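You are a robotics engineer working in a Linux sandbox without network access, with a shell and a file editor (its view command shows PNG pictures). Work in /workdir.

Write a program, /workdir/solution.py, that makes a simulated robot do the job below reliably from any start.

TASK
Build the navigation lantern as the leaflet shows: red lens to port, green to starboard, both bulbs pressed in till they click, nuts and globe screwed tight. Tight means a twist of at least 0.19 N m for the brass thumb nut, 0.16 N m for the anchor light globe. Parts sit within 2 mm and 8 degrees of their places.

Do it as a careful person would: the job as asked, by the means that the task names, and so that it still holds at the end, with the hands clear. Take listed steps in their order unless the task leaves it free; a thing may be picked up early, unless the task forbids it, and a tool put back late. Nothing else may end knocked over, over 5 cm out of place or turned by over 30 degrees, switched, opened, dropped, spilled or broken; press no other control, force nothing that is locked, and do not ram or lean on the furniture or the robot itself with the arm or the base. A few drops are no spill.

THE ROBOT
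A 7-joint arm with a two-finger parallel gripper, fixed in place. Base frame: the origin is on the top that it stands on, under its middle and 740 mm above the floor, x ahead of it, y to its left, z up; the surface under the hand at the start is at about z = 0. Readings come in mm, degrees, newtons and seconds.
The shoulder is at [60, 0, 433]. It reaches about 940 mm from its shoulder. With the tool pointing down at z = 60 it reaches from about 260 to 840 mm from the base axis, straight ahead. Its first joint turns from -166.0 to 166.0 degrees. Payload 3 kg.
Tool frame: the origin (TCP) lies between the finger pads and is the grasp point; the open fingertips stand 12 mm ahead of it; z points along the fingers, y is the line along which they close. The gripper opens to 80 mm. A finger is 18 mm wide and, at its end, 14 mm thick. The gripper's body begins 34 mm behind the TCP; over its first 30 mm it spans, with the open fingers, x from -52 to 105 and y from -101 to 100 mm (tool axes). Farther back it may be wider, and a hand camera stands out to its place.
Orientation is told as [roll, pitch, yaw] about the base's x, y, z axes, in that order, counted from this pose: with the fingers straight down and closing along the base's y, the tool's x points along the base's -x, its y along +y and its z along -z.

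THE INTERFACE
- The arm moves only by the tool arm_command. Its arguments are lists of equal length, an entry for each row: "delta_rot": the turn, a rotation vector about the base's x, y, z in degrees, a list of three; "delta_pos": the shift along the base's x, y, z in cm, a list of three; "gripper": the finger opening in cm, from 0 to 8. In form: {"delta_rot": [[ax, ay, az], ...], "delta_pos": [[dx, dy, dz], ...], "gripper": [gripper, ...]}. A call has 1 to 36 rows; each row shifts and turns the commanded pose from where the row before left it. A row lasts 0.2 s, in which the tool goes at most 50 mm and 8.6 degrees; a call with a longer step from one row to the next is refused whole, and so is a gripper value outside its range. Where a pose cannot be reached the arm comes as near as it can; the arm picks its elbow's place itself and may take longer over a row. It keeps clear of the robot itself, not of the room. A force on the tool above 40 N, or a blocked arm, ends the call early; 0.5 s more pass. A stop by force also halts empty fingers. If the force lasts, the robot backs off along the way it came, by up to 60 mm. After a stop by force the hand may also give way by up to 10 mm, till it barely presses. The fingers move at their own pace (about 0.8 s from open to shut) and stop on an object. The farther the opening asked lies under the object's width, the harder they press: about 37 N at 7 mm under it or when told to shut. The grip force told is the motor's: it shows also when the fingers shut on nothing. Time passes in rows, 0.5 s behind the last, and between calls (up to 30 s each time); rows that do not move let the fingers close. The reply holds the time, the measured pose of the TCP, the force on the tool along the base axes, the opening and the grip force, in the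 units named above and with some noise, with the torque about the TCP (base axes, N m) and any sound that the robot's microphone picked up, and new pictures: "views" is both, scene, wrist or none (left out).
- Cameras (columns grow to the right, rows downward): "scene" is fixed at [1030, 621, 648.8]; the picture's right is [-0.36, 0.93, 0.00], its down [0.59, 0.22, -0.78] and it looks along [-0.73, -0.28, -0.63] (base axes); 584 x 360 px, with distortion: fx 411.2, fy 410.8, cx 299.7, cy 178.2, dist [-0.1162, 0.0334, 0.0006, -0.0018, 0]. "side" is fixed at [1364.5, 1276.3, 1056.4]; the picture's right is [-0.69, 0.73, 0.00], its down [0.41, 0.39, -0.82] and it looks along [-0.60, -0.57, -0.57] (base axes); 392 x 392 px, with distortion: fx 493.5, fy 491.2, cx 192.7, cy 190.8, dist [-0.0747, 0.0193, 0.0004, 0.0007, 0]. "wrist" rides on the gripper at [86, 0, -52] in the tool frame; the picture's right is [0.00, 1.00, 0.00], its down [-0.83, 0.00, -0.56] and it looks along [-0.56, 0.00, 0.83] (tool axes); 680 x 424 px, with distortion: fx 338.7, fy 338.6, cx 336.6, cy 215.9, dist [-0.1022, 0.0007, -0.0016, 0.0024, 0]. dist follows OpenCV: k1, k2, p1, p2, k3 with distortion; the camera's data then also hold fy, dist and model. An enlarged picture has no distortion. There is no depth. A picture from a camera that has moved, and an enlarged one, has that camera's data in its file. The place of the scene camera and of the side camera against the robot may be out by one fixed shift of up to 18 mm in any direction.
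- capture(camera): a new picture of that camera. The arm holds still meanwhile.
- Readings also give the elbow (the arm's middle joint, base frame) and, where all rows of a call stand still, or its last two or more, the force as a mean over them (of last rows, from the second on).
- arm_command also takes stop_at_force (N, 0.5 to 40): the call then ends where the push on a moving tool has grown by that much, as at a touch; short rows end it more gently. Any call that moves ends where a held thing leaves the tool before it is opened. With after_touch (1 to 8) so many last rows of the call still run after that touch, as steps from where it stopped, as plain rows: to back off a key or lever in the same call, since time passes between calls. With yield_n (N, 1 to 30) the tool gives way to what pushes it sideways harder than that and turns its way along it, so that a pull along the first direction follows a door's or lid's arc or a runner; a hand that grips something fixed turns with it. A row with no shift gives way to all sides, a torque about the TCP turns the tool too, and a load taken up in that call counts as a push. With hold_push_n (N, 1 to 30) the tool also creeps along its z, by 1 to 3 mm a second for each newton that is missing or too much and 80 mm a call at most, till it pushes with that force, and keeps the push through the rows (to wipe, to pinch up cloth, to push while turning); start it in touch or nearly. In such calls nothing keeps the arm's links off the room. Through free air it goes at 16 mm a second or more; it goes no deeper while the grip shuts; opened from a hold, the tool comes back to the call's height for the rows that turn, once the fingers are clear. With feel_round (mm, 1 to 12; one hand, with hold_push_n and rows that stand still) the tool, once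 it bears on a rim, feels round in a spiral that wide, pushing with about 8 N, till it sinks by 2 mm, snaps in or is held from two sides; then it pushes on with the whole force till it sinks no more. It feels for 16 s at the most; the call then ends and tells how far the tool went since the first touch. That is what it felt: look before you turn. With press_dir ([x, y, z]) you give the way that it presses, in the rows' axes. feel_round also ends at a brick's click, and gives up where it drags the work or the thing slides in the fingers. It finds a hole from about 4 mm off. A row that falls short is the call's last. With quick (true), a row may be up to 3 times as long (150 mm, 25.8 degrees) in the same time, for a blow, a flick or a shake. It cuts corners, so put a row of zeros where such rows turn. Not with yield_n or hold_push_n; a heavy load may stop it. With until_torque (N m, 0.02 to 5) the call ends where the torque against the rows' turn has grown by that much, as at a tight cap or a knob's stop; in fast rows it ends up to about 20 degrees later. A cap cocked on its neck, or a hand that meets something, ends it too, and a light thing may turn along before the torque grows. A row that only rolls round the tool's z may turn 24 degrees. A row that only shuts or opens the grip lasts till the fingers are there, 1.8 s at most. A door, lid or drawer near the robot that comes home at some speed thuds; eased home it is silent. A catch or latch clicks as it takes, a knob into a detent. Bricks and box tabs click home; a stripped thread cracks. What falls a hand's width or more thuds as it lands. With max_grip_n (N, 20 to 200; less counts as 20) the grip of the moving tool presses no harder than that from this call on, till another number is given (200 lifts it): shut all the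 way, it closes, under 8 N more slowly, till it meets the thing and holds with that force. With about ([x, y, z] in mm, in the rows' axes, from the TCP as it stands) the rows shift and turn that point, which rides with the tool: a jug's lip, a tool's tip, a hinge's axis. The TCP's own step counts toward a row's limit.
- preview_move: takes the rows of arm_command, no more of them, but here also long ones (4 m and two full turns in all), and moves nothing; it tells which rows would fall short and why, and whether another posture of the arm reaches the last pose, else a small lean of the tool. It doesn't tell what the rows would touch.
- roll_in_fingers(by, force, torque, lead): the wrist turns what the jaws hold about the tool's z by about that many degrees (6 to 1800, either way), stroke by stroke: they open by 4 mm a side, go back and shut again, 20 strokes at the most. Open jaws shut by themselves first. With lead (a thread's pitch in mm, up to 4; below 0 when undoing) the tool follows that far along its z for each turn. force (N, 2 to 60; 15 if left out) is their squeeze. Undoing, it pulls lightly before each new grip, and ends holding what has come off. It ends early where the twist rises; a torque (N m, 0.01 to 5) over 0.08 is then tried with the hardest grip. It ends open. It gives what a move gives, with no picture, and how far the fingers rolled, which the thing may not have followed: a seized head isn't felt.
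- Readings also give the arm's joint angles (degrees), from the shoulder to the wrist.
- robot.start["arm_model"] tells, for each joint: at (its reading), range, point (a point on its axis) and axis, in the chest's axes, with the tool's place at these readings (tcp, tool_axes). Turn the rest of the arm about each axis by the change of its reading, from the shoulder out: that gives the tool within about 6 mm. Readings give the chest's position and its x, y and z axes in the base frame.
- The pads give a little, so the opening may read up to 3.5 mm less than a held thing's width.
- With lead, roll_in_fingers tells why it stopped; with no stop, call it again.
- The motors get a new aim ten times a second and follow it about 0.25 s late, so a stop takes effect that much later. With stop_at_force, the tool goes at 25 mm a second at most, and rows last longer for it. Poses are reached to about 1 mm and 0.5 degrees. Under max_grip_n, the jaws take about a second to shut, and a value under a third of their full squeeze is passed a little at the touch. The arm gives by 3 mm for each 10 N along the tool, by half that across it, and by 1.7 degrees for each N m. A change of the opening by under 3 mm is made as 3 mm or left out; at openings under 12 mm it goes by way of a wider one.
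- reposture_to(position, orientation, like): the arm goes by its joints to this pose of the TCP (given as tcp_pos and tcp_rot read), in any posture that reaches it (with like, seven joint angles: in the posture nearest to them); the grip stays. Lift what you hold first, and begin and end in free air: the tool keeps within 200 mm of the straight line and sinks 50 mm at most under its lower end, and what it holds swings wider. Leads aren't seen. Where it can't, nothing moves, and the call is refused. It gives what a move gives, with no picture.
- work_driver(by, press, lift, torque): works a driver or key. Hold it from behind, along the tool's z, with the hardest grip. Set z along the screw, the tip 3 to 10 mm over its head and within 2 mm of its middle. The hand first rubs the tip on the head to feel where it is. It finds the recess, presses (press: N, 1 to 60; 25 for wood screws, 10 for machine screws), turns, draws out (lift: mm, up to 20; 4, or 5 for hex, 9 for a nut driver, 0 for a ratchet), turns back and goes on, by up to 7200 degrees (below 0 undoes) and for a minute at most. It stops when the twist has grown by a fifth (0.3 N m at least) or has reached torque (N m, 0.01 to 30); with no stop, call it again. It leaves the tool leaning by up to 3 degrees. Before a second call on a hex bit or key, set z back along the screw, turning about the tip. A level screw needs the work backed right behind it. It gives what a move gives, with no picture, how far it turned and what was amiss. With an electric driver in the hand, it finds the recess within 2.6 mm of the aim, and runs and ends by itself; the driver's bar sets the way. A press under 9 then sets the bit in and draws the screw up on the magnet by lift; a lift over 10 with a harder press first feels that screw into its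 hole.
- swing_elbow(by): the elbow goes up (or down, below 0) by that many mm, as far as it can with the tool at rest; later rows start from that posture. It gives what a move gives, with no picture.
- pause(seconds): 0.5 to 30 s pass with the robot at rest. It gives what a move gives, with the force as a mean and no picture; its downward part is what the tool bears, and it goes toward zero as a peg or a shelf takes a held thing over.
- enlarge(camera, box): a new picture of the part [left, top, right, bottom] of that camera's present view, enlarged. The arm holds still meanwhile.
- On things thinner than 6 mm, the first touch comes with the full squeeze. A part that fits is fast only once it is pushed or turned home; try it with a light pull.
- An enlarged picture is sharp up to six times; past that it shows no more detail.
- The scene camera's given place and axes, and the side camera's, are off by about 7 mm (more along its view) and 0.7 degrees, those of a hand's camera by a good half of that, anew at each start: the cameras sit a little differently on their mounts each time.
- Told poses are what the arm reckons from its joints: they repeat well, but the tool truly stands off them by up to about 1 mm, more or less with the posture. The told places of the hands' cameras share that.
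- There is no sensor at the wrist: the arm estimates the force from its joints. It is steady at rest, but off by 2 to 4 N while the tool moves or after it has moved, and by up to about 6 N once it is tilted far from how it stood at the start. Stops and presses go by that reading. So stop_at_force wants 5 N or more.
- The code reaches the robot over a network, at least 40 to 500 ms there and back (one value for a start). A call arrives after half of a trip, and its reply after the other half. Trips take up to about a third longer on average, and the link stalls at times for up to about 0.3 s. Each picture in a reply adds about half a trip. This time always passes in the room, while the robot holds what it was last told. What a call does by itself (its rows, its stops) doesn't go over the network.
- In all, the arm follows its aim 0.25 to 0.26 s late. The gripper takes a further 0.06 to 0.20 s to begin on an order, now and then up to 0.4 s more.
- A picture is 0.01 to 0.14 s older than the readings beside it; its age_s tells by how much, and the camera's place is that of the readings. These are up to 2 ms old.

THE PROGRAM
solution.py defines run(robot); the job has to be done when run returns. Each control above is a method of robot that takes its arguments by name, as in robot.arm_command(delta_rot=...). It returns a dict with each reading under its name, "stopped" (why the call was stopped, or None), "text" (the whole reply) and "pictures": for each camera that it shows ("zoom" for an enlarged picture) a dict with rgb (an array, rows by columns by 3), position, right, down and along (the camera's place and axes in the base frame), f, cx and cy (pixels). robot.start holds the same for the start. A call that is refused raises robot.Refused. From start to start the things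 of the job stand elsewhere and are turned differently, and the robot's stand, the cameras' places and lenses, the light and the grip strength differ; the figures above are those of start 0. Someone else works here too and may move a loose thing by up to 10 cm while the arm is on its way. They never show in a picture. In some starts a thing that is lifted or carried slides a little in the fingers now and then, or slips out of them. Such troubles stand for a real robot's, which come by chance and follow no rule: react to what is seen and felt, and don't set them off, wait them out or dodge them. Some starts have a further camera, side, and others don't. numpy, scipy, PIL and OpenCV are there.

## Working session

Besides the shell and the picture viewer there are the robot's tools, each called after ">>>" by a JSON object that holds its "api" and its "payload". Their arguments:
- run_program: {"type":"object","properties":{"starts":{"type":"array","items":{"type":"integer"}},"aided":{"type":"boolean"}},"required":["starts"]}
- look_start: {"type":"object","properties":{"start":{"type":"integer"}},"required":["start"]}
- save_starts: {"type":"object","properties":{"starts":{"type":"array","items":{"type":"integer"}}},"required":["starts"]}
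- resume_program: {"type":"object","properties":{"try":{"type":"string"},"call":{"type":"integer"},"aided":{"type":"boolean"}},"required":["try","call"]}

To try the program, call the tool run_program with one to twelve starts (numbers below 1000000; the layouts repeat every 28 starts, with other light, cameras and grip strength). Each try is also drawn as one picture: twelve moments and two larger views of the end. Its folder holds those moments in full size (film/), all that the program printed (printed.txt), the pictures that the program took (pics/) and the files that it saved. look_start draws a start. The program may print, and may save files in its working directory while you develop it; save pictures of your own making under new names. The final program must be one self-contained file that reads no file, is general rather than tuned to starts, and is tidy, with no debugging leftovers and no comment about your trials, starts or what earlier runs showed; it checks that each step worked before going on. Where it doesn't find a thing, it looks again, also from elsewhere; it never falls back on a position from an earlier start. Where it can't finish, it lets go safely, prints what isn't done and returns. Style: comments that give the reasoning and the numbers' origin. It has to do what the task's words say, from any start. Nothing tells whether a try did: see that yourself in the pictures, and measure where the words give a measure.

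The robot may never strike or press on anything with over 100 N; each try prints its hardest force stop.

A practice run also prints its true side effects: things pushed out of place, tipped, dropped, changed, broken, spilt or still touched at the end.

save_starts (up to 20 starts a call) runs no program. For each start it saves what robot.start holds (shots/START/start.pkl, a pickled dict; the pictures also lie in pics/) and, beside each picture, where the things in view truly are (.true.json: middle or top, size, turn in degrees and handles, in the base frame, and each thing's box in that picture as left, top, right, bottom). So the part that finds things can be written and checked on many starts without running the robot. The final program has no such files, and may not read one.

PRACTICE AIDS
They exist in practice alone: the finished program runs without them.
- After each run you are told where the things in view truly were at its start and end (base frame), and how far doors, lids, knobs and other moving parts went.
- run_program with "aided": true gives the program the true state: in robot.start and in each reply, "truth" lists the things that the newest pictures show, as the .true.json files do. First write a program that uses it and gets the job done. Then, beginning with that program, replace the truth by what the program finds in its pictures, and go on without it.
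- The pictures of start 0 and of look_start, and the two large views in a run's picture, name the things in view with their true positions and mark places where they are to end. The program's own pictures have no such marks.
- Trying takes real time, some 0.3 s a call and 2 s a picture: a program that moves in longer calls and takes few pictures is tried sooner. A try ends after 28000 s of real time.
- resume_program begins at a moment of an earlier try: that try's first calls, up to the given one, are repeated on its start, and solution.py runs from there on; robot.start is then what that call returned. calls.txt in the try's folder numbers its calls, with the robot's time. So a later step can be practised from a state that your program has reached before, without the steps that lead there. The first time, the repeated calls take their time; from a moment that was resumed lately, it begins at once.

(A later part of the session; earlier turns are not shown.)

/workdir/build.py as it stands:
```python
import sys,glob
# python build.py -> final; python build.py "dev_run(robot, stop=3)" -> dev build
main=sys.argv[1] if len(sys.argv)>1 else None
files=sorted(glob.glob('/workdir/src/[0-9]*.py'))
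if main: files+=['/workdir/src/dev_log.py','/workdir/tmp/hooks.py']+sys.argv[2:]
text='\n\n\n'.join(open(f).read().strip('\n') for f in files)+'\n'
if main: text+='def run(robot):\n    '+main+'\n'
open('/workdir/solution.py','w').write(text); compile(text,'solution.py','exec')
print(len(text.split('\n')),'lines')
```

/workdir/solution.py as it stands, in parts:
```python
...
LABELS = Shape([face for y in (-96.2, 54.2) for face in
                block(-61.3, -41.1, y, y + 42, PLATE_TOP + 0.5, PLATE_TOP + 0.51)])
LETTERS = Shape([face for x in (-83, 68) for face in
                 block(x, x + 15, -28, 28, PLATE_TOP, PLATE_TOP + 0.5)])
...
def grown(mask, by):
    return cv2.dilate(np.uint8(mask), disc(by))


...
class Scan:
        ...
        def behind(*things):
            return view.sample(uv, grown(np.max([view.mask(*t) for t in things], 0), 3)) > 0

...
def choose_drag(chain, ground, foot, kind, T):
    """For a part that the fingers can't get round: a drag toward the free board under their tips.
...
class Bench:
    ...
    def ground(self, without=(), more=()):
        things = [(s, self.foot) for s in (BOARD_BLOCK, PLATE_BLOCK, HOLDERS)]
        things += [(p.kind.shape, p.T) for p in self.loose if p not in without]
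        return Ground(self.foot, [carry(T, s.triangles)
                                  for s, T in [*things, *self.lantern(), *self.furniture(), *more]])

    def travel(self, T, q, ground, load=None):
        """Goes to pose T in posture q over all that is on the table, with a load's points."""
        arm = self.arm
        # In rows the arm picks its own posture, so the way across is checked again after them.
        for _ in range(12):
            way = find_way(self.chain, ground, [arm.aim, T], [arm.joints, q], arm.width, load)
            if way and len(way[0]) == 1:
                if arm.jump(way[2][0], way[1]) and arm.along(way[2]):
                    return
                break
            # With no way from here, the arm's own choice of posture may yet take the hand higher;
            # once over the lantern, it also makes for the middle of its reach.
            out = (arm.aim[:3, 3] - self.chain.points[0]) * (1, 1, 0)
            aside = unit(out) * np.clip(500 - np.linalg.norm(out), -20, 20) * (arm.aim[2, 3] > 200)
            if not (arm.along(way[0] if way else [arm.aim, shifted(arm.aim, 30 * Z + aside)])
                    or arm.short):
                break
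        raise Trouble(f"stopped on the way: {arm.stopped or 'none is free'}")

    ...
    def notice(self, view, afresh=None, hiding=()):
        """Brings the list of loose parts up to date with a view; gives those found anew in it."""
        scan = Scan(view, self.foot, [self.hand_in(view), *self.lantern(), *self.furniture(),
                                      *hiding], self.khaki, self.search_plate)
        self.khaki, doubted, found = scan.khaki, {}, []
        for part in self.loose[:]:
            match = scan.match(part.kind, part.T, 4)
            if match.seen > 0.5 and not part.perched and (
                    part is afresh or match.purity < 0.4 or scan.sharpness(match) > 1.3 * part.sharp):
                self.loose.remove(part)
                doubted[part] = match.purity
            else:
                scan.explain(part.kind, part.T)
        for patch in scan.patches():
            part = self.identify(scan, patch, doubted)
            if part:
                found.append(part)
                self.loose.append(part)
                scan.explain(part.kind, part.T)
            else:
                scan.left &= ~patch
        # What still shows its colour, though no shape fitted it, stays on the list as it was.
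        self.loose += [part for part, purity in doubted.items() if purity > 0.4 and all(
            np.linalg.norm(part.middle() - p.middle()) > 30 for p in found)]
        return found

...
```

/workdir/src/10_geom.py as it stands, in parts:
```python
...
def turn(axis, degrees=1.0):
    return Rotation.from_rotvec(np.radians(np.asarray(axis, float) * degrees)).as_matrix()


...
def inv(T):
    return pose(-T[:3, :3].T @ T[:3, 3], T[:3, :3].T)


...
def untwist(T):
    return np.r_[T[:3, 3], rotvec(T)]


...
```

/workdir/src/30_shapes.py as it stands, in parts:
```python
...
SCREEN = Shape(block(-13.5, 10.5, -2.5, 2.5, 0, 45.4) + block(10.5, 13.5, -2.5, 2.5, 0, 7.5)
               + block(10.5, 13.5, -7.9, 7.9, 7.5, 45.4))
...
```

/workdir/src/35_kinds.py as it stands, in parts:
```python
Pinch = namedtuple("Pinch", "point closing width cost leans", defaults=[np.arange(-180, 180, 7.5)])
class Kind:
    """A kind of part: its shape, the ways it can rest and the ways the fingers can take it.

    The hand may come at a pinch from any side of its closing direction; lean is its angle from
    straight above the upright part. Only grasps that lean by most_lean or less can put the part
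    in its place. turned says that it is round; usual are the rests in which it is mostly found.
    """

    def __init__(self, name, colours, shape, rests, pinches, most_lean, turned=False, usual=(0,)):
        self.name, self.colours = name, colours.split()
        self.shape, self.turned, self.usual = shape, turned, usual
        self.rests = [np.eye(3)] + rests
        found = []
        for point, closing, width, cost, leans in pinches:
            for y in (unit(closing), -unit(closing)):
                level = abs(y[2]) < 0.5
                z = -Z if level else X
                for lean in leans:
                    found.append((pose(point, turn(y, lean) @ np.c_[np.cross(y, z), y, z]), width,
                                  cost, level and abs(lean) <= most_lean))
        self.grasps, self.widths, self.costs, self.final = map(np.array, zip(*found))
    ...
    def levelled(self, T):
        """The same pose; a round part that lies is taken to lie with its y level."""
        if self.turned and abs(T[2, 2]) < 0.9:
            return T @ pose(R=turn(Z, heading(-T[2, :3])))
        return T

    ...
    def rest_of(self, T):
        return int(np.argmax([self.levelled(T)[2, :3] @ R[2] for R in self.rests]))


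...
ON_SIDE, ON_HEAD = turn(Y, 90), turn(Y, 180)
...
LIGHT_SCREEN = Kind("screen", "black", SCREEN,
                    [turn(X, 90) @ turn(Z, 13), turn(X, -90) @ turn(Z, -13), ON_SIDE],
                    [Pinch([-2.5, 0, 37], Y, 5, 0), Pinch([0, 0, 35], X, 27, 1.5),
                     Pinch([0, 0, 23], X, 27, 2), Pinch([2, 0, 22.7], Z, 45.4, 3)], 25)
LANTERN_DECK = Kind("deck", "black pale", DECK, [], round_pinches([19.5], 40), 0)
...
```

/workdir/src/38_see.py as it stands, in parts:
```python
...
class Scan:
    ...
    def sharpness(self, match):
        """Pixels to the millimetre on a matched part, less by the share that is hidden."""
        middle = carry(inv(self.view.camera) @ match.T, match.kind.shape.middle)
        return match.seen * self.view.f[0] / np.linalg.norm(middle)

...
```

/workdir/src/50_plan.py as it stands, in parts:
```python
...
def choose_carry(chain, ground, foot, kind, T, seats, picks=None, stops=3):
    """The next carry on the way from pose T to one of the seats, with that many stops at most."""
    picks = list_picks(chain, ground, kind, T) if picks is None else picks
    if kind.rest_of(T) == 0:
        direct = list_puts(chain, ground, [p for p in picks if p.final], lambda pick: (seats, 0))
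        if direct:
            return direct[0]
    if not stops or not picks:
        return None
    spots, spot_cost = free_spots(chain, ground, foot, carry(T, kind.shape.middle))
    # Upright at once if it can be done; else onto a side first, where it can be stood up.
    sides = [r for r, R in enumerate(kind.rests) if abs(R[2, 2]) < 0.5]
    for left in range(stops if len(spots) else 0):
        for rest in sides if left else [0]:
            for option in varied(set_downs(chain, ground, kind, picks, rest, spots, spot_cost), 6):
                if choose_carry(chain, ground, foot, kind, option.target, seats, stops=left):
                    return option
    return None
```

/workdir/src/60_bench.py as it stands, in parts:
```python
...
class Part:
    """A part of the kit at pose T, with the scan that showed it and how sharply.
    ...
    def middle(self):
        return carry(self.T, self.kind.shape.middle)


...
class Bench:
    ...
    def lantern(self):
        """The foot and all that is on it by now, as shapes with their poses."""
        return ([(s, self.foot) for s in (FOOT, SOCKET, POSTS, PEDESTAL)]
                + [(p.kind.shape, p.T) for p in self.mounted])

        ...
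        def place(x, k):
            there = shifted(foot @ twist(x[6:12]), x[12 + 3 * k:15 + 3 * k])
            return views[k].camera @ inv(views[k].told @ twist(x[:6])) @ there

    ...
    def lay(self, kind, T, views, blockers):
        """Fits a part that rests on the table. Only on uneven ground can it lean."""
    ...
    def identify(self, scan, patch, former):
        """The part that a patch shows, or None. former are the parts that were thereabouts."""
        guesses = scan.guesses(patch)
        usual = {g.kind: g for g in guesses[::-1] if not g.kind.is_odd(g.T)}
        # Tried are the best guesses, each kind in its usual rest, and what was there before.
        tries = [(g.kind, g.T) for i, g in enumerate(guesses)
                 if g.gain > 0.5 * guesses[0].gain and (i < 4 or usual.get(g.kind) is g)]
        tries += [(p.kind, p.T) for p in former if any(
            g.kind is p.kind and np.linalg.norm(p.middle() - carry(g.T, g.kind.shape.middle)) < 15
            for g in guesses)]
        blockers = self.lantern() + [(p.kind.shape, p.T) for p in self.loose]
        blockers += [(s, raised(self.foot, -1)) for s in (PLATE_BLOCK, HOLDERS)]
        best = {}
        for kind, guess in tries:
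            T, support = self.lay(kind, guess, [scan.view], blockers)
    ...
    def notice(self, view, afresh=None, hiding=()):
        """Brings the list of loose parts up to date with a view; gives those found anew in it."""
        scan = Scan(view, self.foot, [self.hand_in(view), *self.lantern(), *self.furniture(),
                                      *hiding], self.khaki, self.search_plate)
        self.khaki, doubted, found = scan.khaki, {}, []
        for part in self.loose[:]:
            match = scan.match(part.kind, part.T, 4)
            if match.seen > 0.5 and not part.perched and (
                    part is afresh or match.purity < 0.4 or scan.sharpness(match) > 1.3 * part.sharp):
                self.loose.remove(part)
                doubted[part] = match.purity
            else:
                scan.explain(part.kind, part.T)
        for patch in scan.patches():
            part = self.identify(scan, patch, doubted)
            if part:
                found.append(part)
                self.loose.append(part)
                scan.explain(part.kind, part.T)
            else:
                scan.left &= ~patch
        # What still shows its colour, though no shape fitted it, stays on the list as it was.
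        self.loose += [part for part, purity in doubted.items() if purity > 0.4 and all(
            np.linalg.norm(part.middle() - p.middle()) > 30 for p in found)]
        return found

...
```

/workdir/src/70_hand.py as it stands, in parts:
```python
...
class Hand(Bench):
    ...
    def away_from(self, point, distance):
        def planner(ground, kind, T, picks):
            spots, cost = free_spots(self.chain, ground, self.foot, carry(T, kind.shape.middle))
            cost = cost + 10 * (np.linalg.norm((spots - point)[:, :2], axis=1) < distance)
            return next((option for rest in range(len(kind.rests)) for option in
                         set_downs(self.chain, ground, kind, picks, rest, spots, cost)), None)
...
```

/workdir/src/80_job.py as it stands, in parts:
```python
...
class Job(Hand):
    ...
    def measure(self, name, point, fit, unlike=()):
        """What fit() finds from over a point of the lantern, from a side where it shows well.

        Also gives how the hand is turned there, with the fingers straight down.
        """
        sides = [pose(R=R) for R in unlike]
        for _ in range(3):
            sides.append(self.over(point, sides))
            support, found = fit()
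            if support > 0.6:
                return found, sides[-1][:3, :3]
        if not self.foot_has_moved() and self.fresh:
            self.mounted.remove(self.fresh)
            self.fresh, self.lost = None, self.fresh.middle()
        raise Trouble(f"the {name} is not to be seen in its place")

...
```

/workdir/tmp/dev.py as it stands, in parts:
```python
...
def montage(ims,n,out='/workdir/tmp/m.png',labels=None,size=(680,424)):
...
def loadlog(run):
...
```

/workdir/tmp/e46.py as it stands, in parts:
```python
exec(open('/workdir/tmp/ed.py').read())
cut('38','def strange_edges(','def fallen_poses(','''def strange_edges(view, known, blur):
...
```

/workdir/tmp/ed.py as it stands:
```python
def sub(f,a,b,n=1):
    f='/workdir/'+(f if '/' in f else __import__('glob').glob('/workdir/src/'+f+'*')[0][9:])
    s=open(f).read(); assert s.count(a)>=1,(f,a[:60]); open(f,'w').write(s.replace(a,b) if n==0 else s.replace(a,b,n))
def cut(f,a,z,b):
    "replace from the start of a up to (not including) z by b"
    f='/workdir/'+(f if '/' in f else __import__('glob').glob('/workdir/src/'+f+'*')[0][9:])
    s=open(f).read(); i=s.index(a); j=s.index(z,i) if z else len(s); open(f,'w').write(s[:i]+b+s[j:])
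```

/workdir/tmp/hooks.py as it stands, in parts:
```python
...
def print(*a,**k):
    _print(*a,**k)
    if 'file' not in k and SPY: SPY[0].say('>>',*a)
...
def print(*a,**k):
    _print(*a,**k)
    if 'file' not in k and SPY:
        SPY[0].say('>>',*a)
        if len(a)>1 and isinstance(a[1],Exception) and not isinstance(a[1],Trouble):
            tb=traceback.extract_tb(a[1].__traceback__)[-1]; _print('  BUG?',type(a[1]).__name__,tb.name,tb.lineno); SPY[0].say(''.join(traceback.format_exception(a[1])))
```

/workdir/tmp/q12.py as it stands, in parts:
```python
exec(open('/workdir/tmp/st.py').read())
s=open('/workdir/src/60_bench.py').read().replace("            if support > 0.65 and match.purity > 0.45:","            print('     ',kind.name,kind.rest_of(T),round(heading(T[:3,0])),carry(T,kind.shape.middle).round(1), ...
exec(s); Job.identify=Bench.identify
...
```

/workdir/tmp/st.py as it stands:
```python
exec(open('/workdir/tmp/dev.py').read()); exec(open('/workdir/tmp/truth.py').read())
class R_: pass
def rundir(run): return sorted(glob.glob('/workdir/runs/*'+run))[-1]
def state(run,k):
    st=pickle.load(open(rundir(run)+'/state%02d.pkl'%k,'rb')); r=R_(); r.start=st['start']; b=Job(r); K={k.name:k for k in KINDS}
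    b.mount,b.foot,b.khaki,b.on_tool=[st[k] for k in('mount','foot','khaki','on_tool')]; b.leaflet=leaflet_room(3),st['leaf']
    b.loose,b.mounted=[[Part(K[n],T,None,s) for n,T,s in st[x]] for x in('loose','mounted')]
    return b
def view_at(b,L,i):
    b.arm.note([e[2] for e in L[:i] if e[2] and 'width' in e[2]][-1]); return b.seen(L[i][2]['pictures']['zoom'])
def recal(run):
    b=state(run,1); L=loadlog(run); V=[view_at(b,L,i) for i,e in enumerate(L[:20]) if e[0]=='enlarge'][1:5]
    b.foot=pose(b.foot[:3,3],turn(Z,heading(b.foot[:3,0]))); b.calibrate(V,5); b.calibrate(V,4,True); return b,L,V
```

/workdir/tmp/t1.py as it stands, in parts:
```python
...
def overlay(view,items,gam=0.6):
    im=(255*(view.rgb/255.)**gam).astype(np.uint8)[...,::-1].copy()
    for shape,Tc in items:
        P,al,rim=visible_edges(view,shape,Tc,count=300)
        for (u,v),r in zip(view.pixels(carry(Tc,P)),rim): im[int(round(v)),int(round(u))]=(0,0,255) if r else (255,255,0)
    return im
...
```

View /workdir/tmp/m.png

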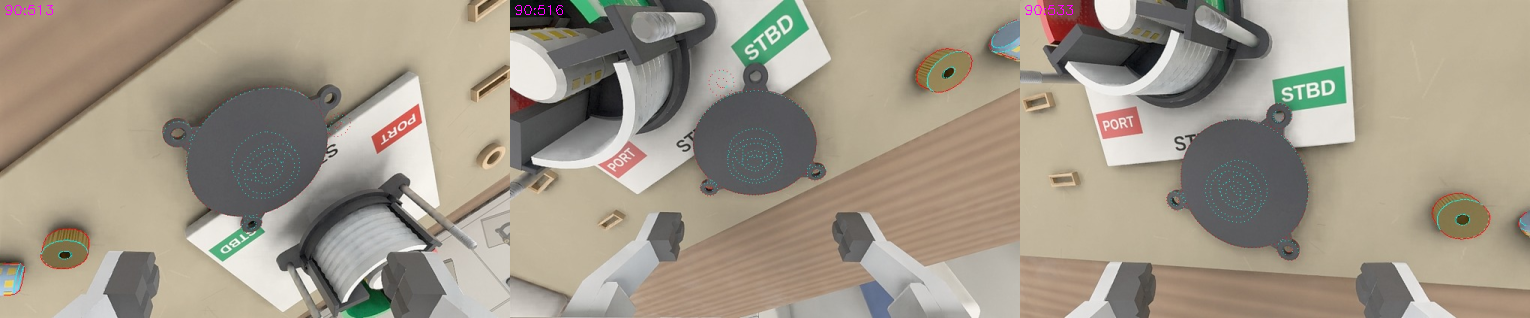

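```bash
cd /workdir && cp -r src src_bak13 && python - <<'E'
exec(open('tmp/ed.py').read())
sub('35_kinds','''in its place. turned says that it is round; usual are the rests in which it is mostly found.
    """

    def __init__(self, name, colours, shape, rests, pinches, most_lean, turned=False, usual=(0,)):
        self.name, self.colours = name, colours.split()
        self.shape, self.turned, self.usual = shape, turned, usual
        self.rests = [np.eye(3)] + rests
''','''in its place. turned says that it is round; usual are the rests in which it is mostly found;
    shaky are further ones in which it may land after a fall, but is never set down.
    """

    def __init__(self, name, colours, shape, rests, pinches, most_lean, turned=False, usual=(0,),
                 shaky=()):
        self.name, self.colours = name, colours.split()
        self.shape, self.turned, self.usual = shape, turned, usual
        self.rests, self.firm = [np.eye(3), *rests, *shaky], range(1 + len(rests))
''')
sub('35_kinds',"Pinch([2, 0, 22.7], Z, 45.4, 3)], 25)","Pinch([2, 0, 22.7], Z, 45.4, 3)], 25,\n                    shaky=[ON_HEAD, turn(Y, -90)])")
sub('50_plan',"sides = [r for r, R in enumerate(kind.rests) if abs(R[2, 2]) < 0.5]","sides = [rest for rest in kind.firm if abs(kind.rests[rest][2, 2]) < 0.5]")
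sub('70_hand',"for rest in range(len(kind.rests)) for option in","for rest in kind.firm for option in")
sub('60_bench',"(i < 4 or usual","(i < 6 or usual")
sub('60_bench',"doubted[part] = match.purity","doubted[part] = match")
cut('60_bench',"        # What still shows its colour, though no shape","        return found\n\n    def search","""        # A sheen may change a part's colour, and a lean its outline: either one keeps it listed.
        for part, match in doubted.items():
            if all(np.linalg.norm(part.middle() - p.middle()) > 30 for p in found):
                T, support = self.lay(part.kind, part.T, [view], [*self.lantern(), *hiding])
                if support > 0.85:
                    part = Part(part.kind, part.kind.levelled(T), scan, scan.sharpness(match))
                    found.append(part)
                if support > 0.85 or match.purity > 0.4:
                    self.loose.append(part)
""")
E
cat > tmp/q32.py <<'E'
# replays the views of a run from a state; prints what notice finds
import sys
exec(open('/workdir/tmp/st.py').read())
def go(run,k,calls,drop=()):
    b=state(run,k); L=loadlog(run)
    b.loose=[p for p in b.loose if p.kind.name not in drop]
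    for n in calls:
        v=view_at(b,L,n); t=time.time()
        af=min([p for p in b.loose if p.kind is LIGHT_SCREEN],key=lambda p:-p.sharp,default=None)
        r=b.notice(v,af)
        print(n,'%.1fs'%(time.time()-t),['%s r%d %s s%.1f'%(p.kind.name,p.kind.rest_of(p.T),p.middle().round(1),p.sharp) for p in r if p.kind is LIGHT_SCREEN],sum(p.kind is LIGHT_SCREEN for p in b.loose))
        ims.append(overlay(v,[(p.kind.shape,inv(v.camera)@p.T) for p in b.loose if p.kind is LIGHT_SCREEN])); 
ims=[]
go('038_start92',3,[309,302],['screen'])
go('038_start94',3,[336,339,346,351,361],['screen'])
go('038_start94',3,[408,411,418,421,431],['screen'])
montage(ims,4,size=(380,238))
E
python tmp/q32.py
```

```text
309 1.7s ['screen r1 [634.5 409.9  14.7] s1.8'] 1
302 1.4s [] 0
336 1.7s ['screen r5 [  14.5 -347.5   22.3] s2.3'] 1
339 3.7s ['screen r5 [  14.3 -347.3   22.3] s4.5'] 1
346 1.6s ['screen r5 [  14.7 -347.5   22.3] s2.3'] 1
351 1.5s ['screen r5 [  13.9 -347.    22.4] s1.9'] 1
361 1.9s ['screen r5 [  14.1 -347.3   22.4] s1.7'] 1
408 1.0s ['screen r5 [ 242.2 -669.1   22.4] s1.7'] 1
411 0.2s [] 1
418 1.5s ['screen r5 [ 242.5 -668.3   22.2] s1.7'] 1
421 1.8s ['screen r5 [ 243.1 -668.9   22.5] s4.5'] 1
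431 1.4s ['screen r5 [ 242.8 -668.5   22.3] s1.8'] 1
```

View /workdir/tmp/m.png

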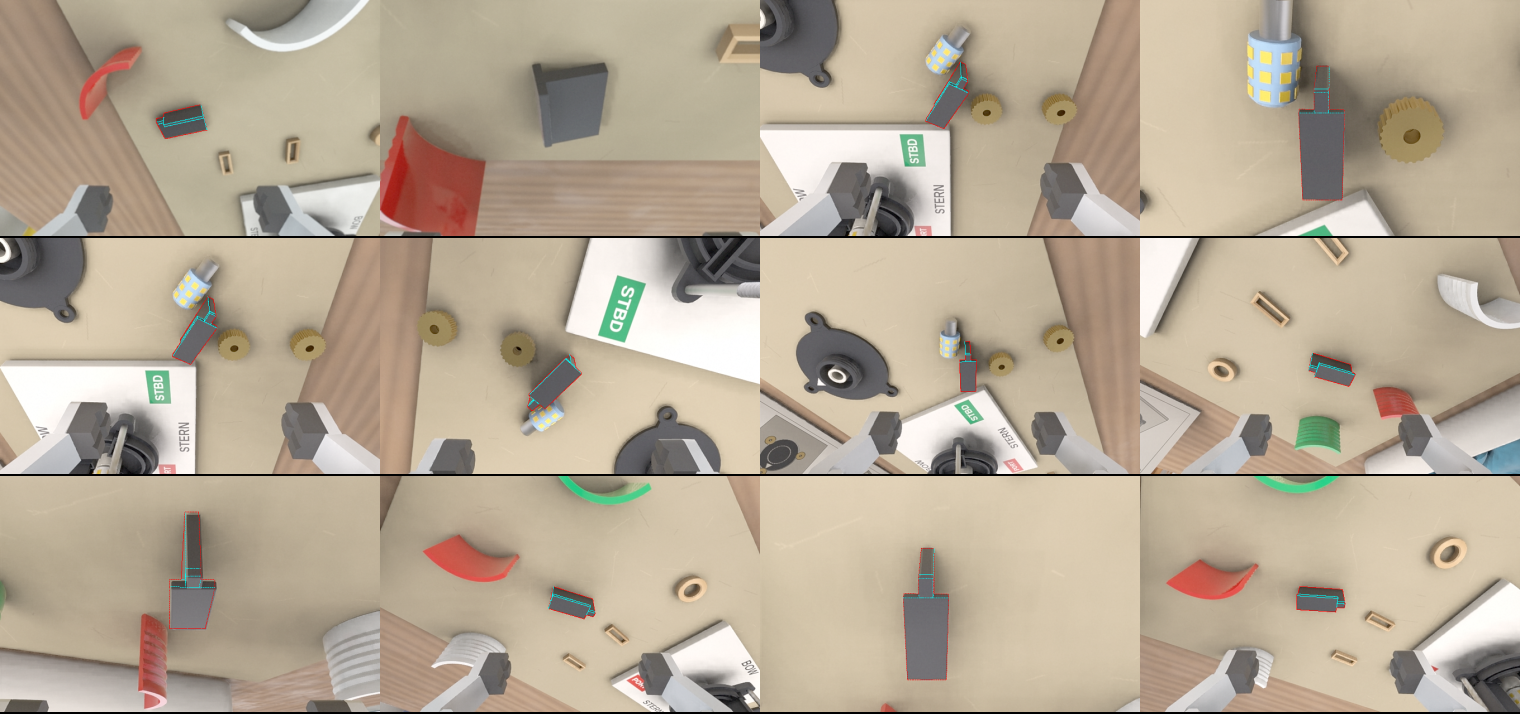

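```bash
cd /workdir && cat > tmp/q33.py <<'E'
exec(open('/workdir/tmp/st.py').read())
b=state('038_start92',3); L=loadlog('038_start92'); b.loose=[p for p in b.loose if p.kind is not LIGHT_SCREEN]
v=view_at(b,L,309); p=[p for p in b.notice(v) if p.kind is LIGHT_SCREEN][0]
v2=view_at(b,L,302); T,s=b.lay(p.kind,p.T,[v2],b.lantern()); print(s,untwist(inv(p.T)@T))
montage([overlay(v,[(SCREEN,inv(v.camera)@p.T)],up=2)[300:600,450:900],overlay(v2,[(SCREEN,inv(v2.camera)@p.T)]),overlay(v2,[(SCREEN,inv(v2.camera)@T)])],3,size=(510,318))
E
python tmp/q33.py; sed -n 95,207p src/20_fit.py
```

```text
0.812206572769953 [ 0.31  0.2  -0.46  0.05  0.27 -0.02]
    q = carry(T, points)
    keep = view.within(view.pixels(q), 4) & (q[:, 2] > 20)
    own = carry(T, shape.triangles)
    keep[keep] = ~covered(q[keep], own)
    here = carry(T, shape.middle)
    for other, U in blockers:
        there = carry(U, other.middle)
        aside = np.linalg.norm(there - here * np.clip(there @ here / (here @ here), 0, 1))
        if aside < shape.radius + other.radius:
            keep[keep] = ~covered(q[keep], carry(U, other.triangles), 0.0)
    points, along, q, rim = points[keep], along[keep], q[keep], rim[k[j]][keep]
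    outward = unit(np.cross(q, along @ T[:3, :3].T))
    rim[rim] = ~covered((q + 0.3 * outward)[rim], own, -1e4)
    return points, along, rim


def edge_candidates(view, uv, normal, reach, keep=4):
    """The strongest colour steps within reach pixels across an edge: offsets and strengths."""
    s = np.arange(-np.ceil(reach) - 2, np.ceil(reach) + 2.1, 0.5)
    line = uv[:, None] + s[None, :, None] * normal[:, None]
    side = 1.5 * normal[:, None, ::-1] * (1, -1)
    colour = (view.sample(line - side) + view.sample(line) + view.sample(line + side)) / 3
    rise = colour[:, 4:] - colour[:, :-4]
    step = np.linalg.norm(rise, axis=2)
    before, here, after = step[:, :-2], step[:, 1:-1], step[:, 2:]
    # A step counts for more in the dark, where the same shapes differ by fewer grey levels.
    strength = np.linalg.norm(11 * rise / np.sqrt(colour[:, 2:-2] + 12), axis=2)[:, 1:-1]
    peak = np.where((here > before) & (here >= after) & view.within(line[:, 3:-3], 1), strength, 0)
    offset = s[3:-3] + 0.25 * (before - after) / np.minimum(before - 2 * here + after, -1e-6)
    best = np.argsort(-peak, axis=1)[:, :keep]
    return np.take_along_axis(offset, best, 1), np.take_along_axis(peak, best, 1)


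class Sighting:
    """One shape in one view; place(x) is its pose in the camera's frame for the unknowns x.

    support is the share of its outline that the view bears out; inner edges weigh less in a fit.
    """

    def __init__(self, view, shape, place, blockers=(), inner=0.4, count=260):
        self.view, self.shape, self.place = view, shape, place
        self.blockers, self.inner, self.count = blockers, inner, count
        self.support = self.seen = 0.0

    def match(self, x, reach):
        view, T = self.view, self.place(x)
        self.points, along, self.rim = visible_edges(view, self.shape, T, self.blockers, self.count)
        self.seen = len(self.points)
        if self.seen:
            self.uv = view.pixels(carry(T, self.points))
            ahead = view.pixels(carry(T, self.points + 0.05 * along)) - self.uv
            self.normal = unit(ahead)[:, ::-1] * (-1, 1)
            self.scale = view.f[0] / np.median(carry(T, self.points)[:, 2])
            self.offsets, steps = edge_candidates(view, self.uv, self.normal,
                                                  max(3.0, reach * self.scale))
            # Soft shadows and grain give steps under about 5; a real edge gives 15 and more.
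            self.worth = steps ** 3 / (steps ** 3 + 11.0 ** 3) * (0.7 + 0.3 * np.tanh(steps / 60))

    def moved_by(self, x):
        uv = self.view.pixels(carry(self.place(x), self.points))
        return ((uv - self.uv) * self.normal).sum(1)

    def backed(self, offsets, which):
        """The share of these edge points that have a step within half a millimetre."""
        near = np.abs(self.offsets - offsets[:, None]) < max(1.5, 0.45 * self.scale)
        backed = (self.worth * near).max(1) > 0.3
        return backed[which].mean() if which.any() else backed.mean()

    def inside(self):
        """The share of the edges within the outline that the view bears out, with no fitting."""
        self.match(None, 1)
        return self.backed(np.zeros(self.seen), ~self.rim) if self.seen else 0

    def equations(self, x, blur):
        """Weighted rows that pull each edge point toward the steps near it."""
        here = self.moved_by(x)
        sigma = max(0.8, blur * self.scale)
        miss = self.offsets - here[:, None]
        weight = self.worth * np.exp(-0.5 * (miss / sigma) ** 2)
        best = weight.argmax(1)[:, None]
        miss, weight = (np.take_along_axis(v, best, 1)[:, 0] for v in (miss, weight))
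        self.support = self.backed(here, self.rim)
        # Neighbouring points err together, so a whole outline counts as about 60 readings.
        weight = weight * np.where(self.rim, 1.0, self.inner) * 60 / self.count
        J = np.array([self.moved_by(x + 0.01 * e) - here for e in np.eye(len(x))]).T / 0.01
        w = np.sqrt(weight) / max(0.4, 0.5 * sigma)
        return J * w[:, None], miss * w


def settle(sightings, spread, reach=3.0, x=None, prior=None):
    """Finds the unknowns x that lay the shapes' edges on those of the pictures.

    spread is how far each unknown may be from zero, reach how far (mm) the edges may be off at
    first. The search narrows step by step. prior(x) gives further misses, in standard deviations.
    """
    spread = np.asarray(spread, float)
    x = np.zeros(len(spread)) if x is None else np.array(x, float)
    blur = reach / 2
    while True:
        for s in sightings:
            s.match(x, 2.5 * blur)
        for _ in range(3):
            rows = [s.equations(x, blur) for s in sightings if s.seen]
            rows.append((np.diag(1 / spread), -x / spread))
            if prior is not None:
                here = prior(x)
                J = np.array([prior(x + 0.01 * e) - here for e in np.eye(len(x))]).T / 0.01
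                rows.append((J, -here))
            J, miss = np.vstack([r[0] for r in rows]), np.concatenate([r[1] for r in rows])
            x = x + np.linalg.lstsq(J, miss, rcond=None)[0]
        if blur < 0.16:
            return x
        blur *= 0.6
```

View /workdir/tmp/m.png

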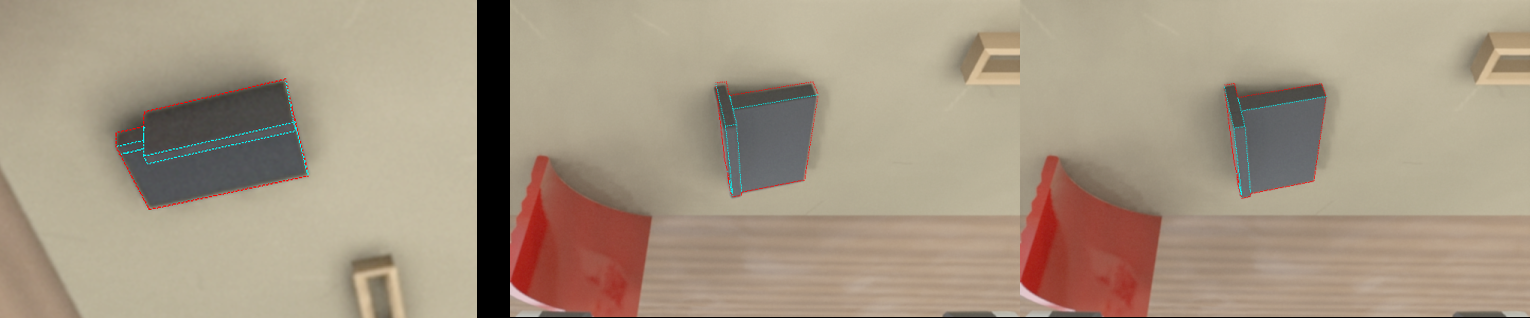

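```bash
cd /workdir && python - <<'E'
exec(open('tmp/ed.py').read())
sub('60_bench',"""                if support > 0.85:
                    part = Part""","""                if support > 0.75:
                    part = Part""")
sub('60_bench',"if support > 0.85 or match.purity","if support > 0.75 or match.purity")
E
awk 'length>100 {print FILENAME": "FNR": "$0}' src/[0-9]*.py; sed -n 1,30p src/10_geom.py
```

```text
src/38_see.py: 197:             plain = (grown(behind((LABELS, foot), (LETTERS, foot)), 2) == 0) & (colour.max(2) < 5.49)
src/60_bench.py: 337:                     part is afresh or match.purity < 0.4 or scan.sharpness(match) > 1.3 * part.sharp):
src/70_hand.py: 236:         """Moves a part from its spot in any way that the hand can: at worst, under its shut tips."""
src/70_hand.py: 239:         arm, way = self.arm, choose_drag(self.chain, self.ground([part]), self.foot, part.kind, part.T)
"""Builds the navigation lantern in the order of its leaflet.

All parts are found by their colours in pictures from the hand's camera, and then measured by
laying the edges of their known shapes on those of the pictures. A part that lies where, or how,
it can't be taken for its place is first set down otherwise. Each part is looked at in the fingers
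and again in its place; the bulbs have to click, and the nuts and the globe to resist the twist.
A step that fails is cleared up after and begun again.

Lengths are in millimetres, angles in degrees and forces in newtons.
"""

import copy
import itertools
from collections import namedtuple

import cv2
import numpy as np
from scipy.ndimage import gaussian_filter1d
from scipy.spatial.transform import Rotation

# ---------------------------------------------------------------------------------------------
# Poses (4 x 4 matrices) and shapes
# ---------------------------------------------------------------------------------------------

X, Y, Z = np.eye(3)
FINGERS_DOWN = np.diag([-1.0, 1.0, -1.0])


def unit(v):
    v = np.asarray(v, float)
```

```bash
cd /workdir && python - <<'E'
exec(open('tmp/ed.py').read())
sub('38_see',"""            plain = (grown(behind((LABELS, foot), (LETTERS, foot)), 2) == 0) & (colour.max(2) < 5.49)
""","""            printed = grown(behind((LABELS, foot), (LETTERS, foot)), 2) > 0
            plain = ~printed & (colour.max(2) < 5.49)
""")
sub('60_bench',"""            if match.seen > 0.5 and not part.perched and (
                    part is afresh or match.purity < 0.4 or scan.sharpness(match) > 1.3 * part.sharp):
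""","""            due = part is afresh or match.purity < 0.4 or scan.sharpness(match) > 1.3 * part.sharp
            if due and match.seen > 0.5 and not part.perched:
""")
sub('70_hand','"""Moves a part from its spot in any way that the hand can: at worst, under its shut tips."""','"""Moves a part from its spot in any way that the hand can: at worst, by a drag."""')
sub('70_hand',"""        arm, way = self.arm, choose_drag(self.chain, self.ground([part]), self.foot, part.kind, part.T)
""","""        arm = self.arm
        way = choose_drag(self.chain, self.ground([part]), self.foot, part.kind, part.T)
""")
E
python build.py; python -m pyflakes solution.py 2>&1 | head; python build.py "dev_run(robot, stop=99)"
```

```text
2504 lines
python3.13: No module named pyflakes
2639 lines
```

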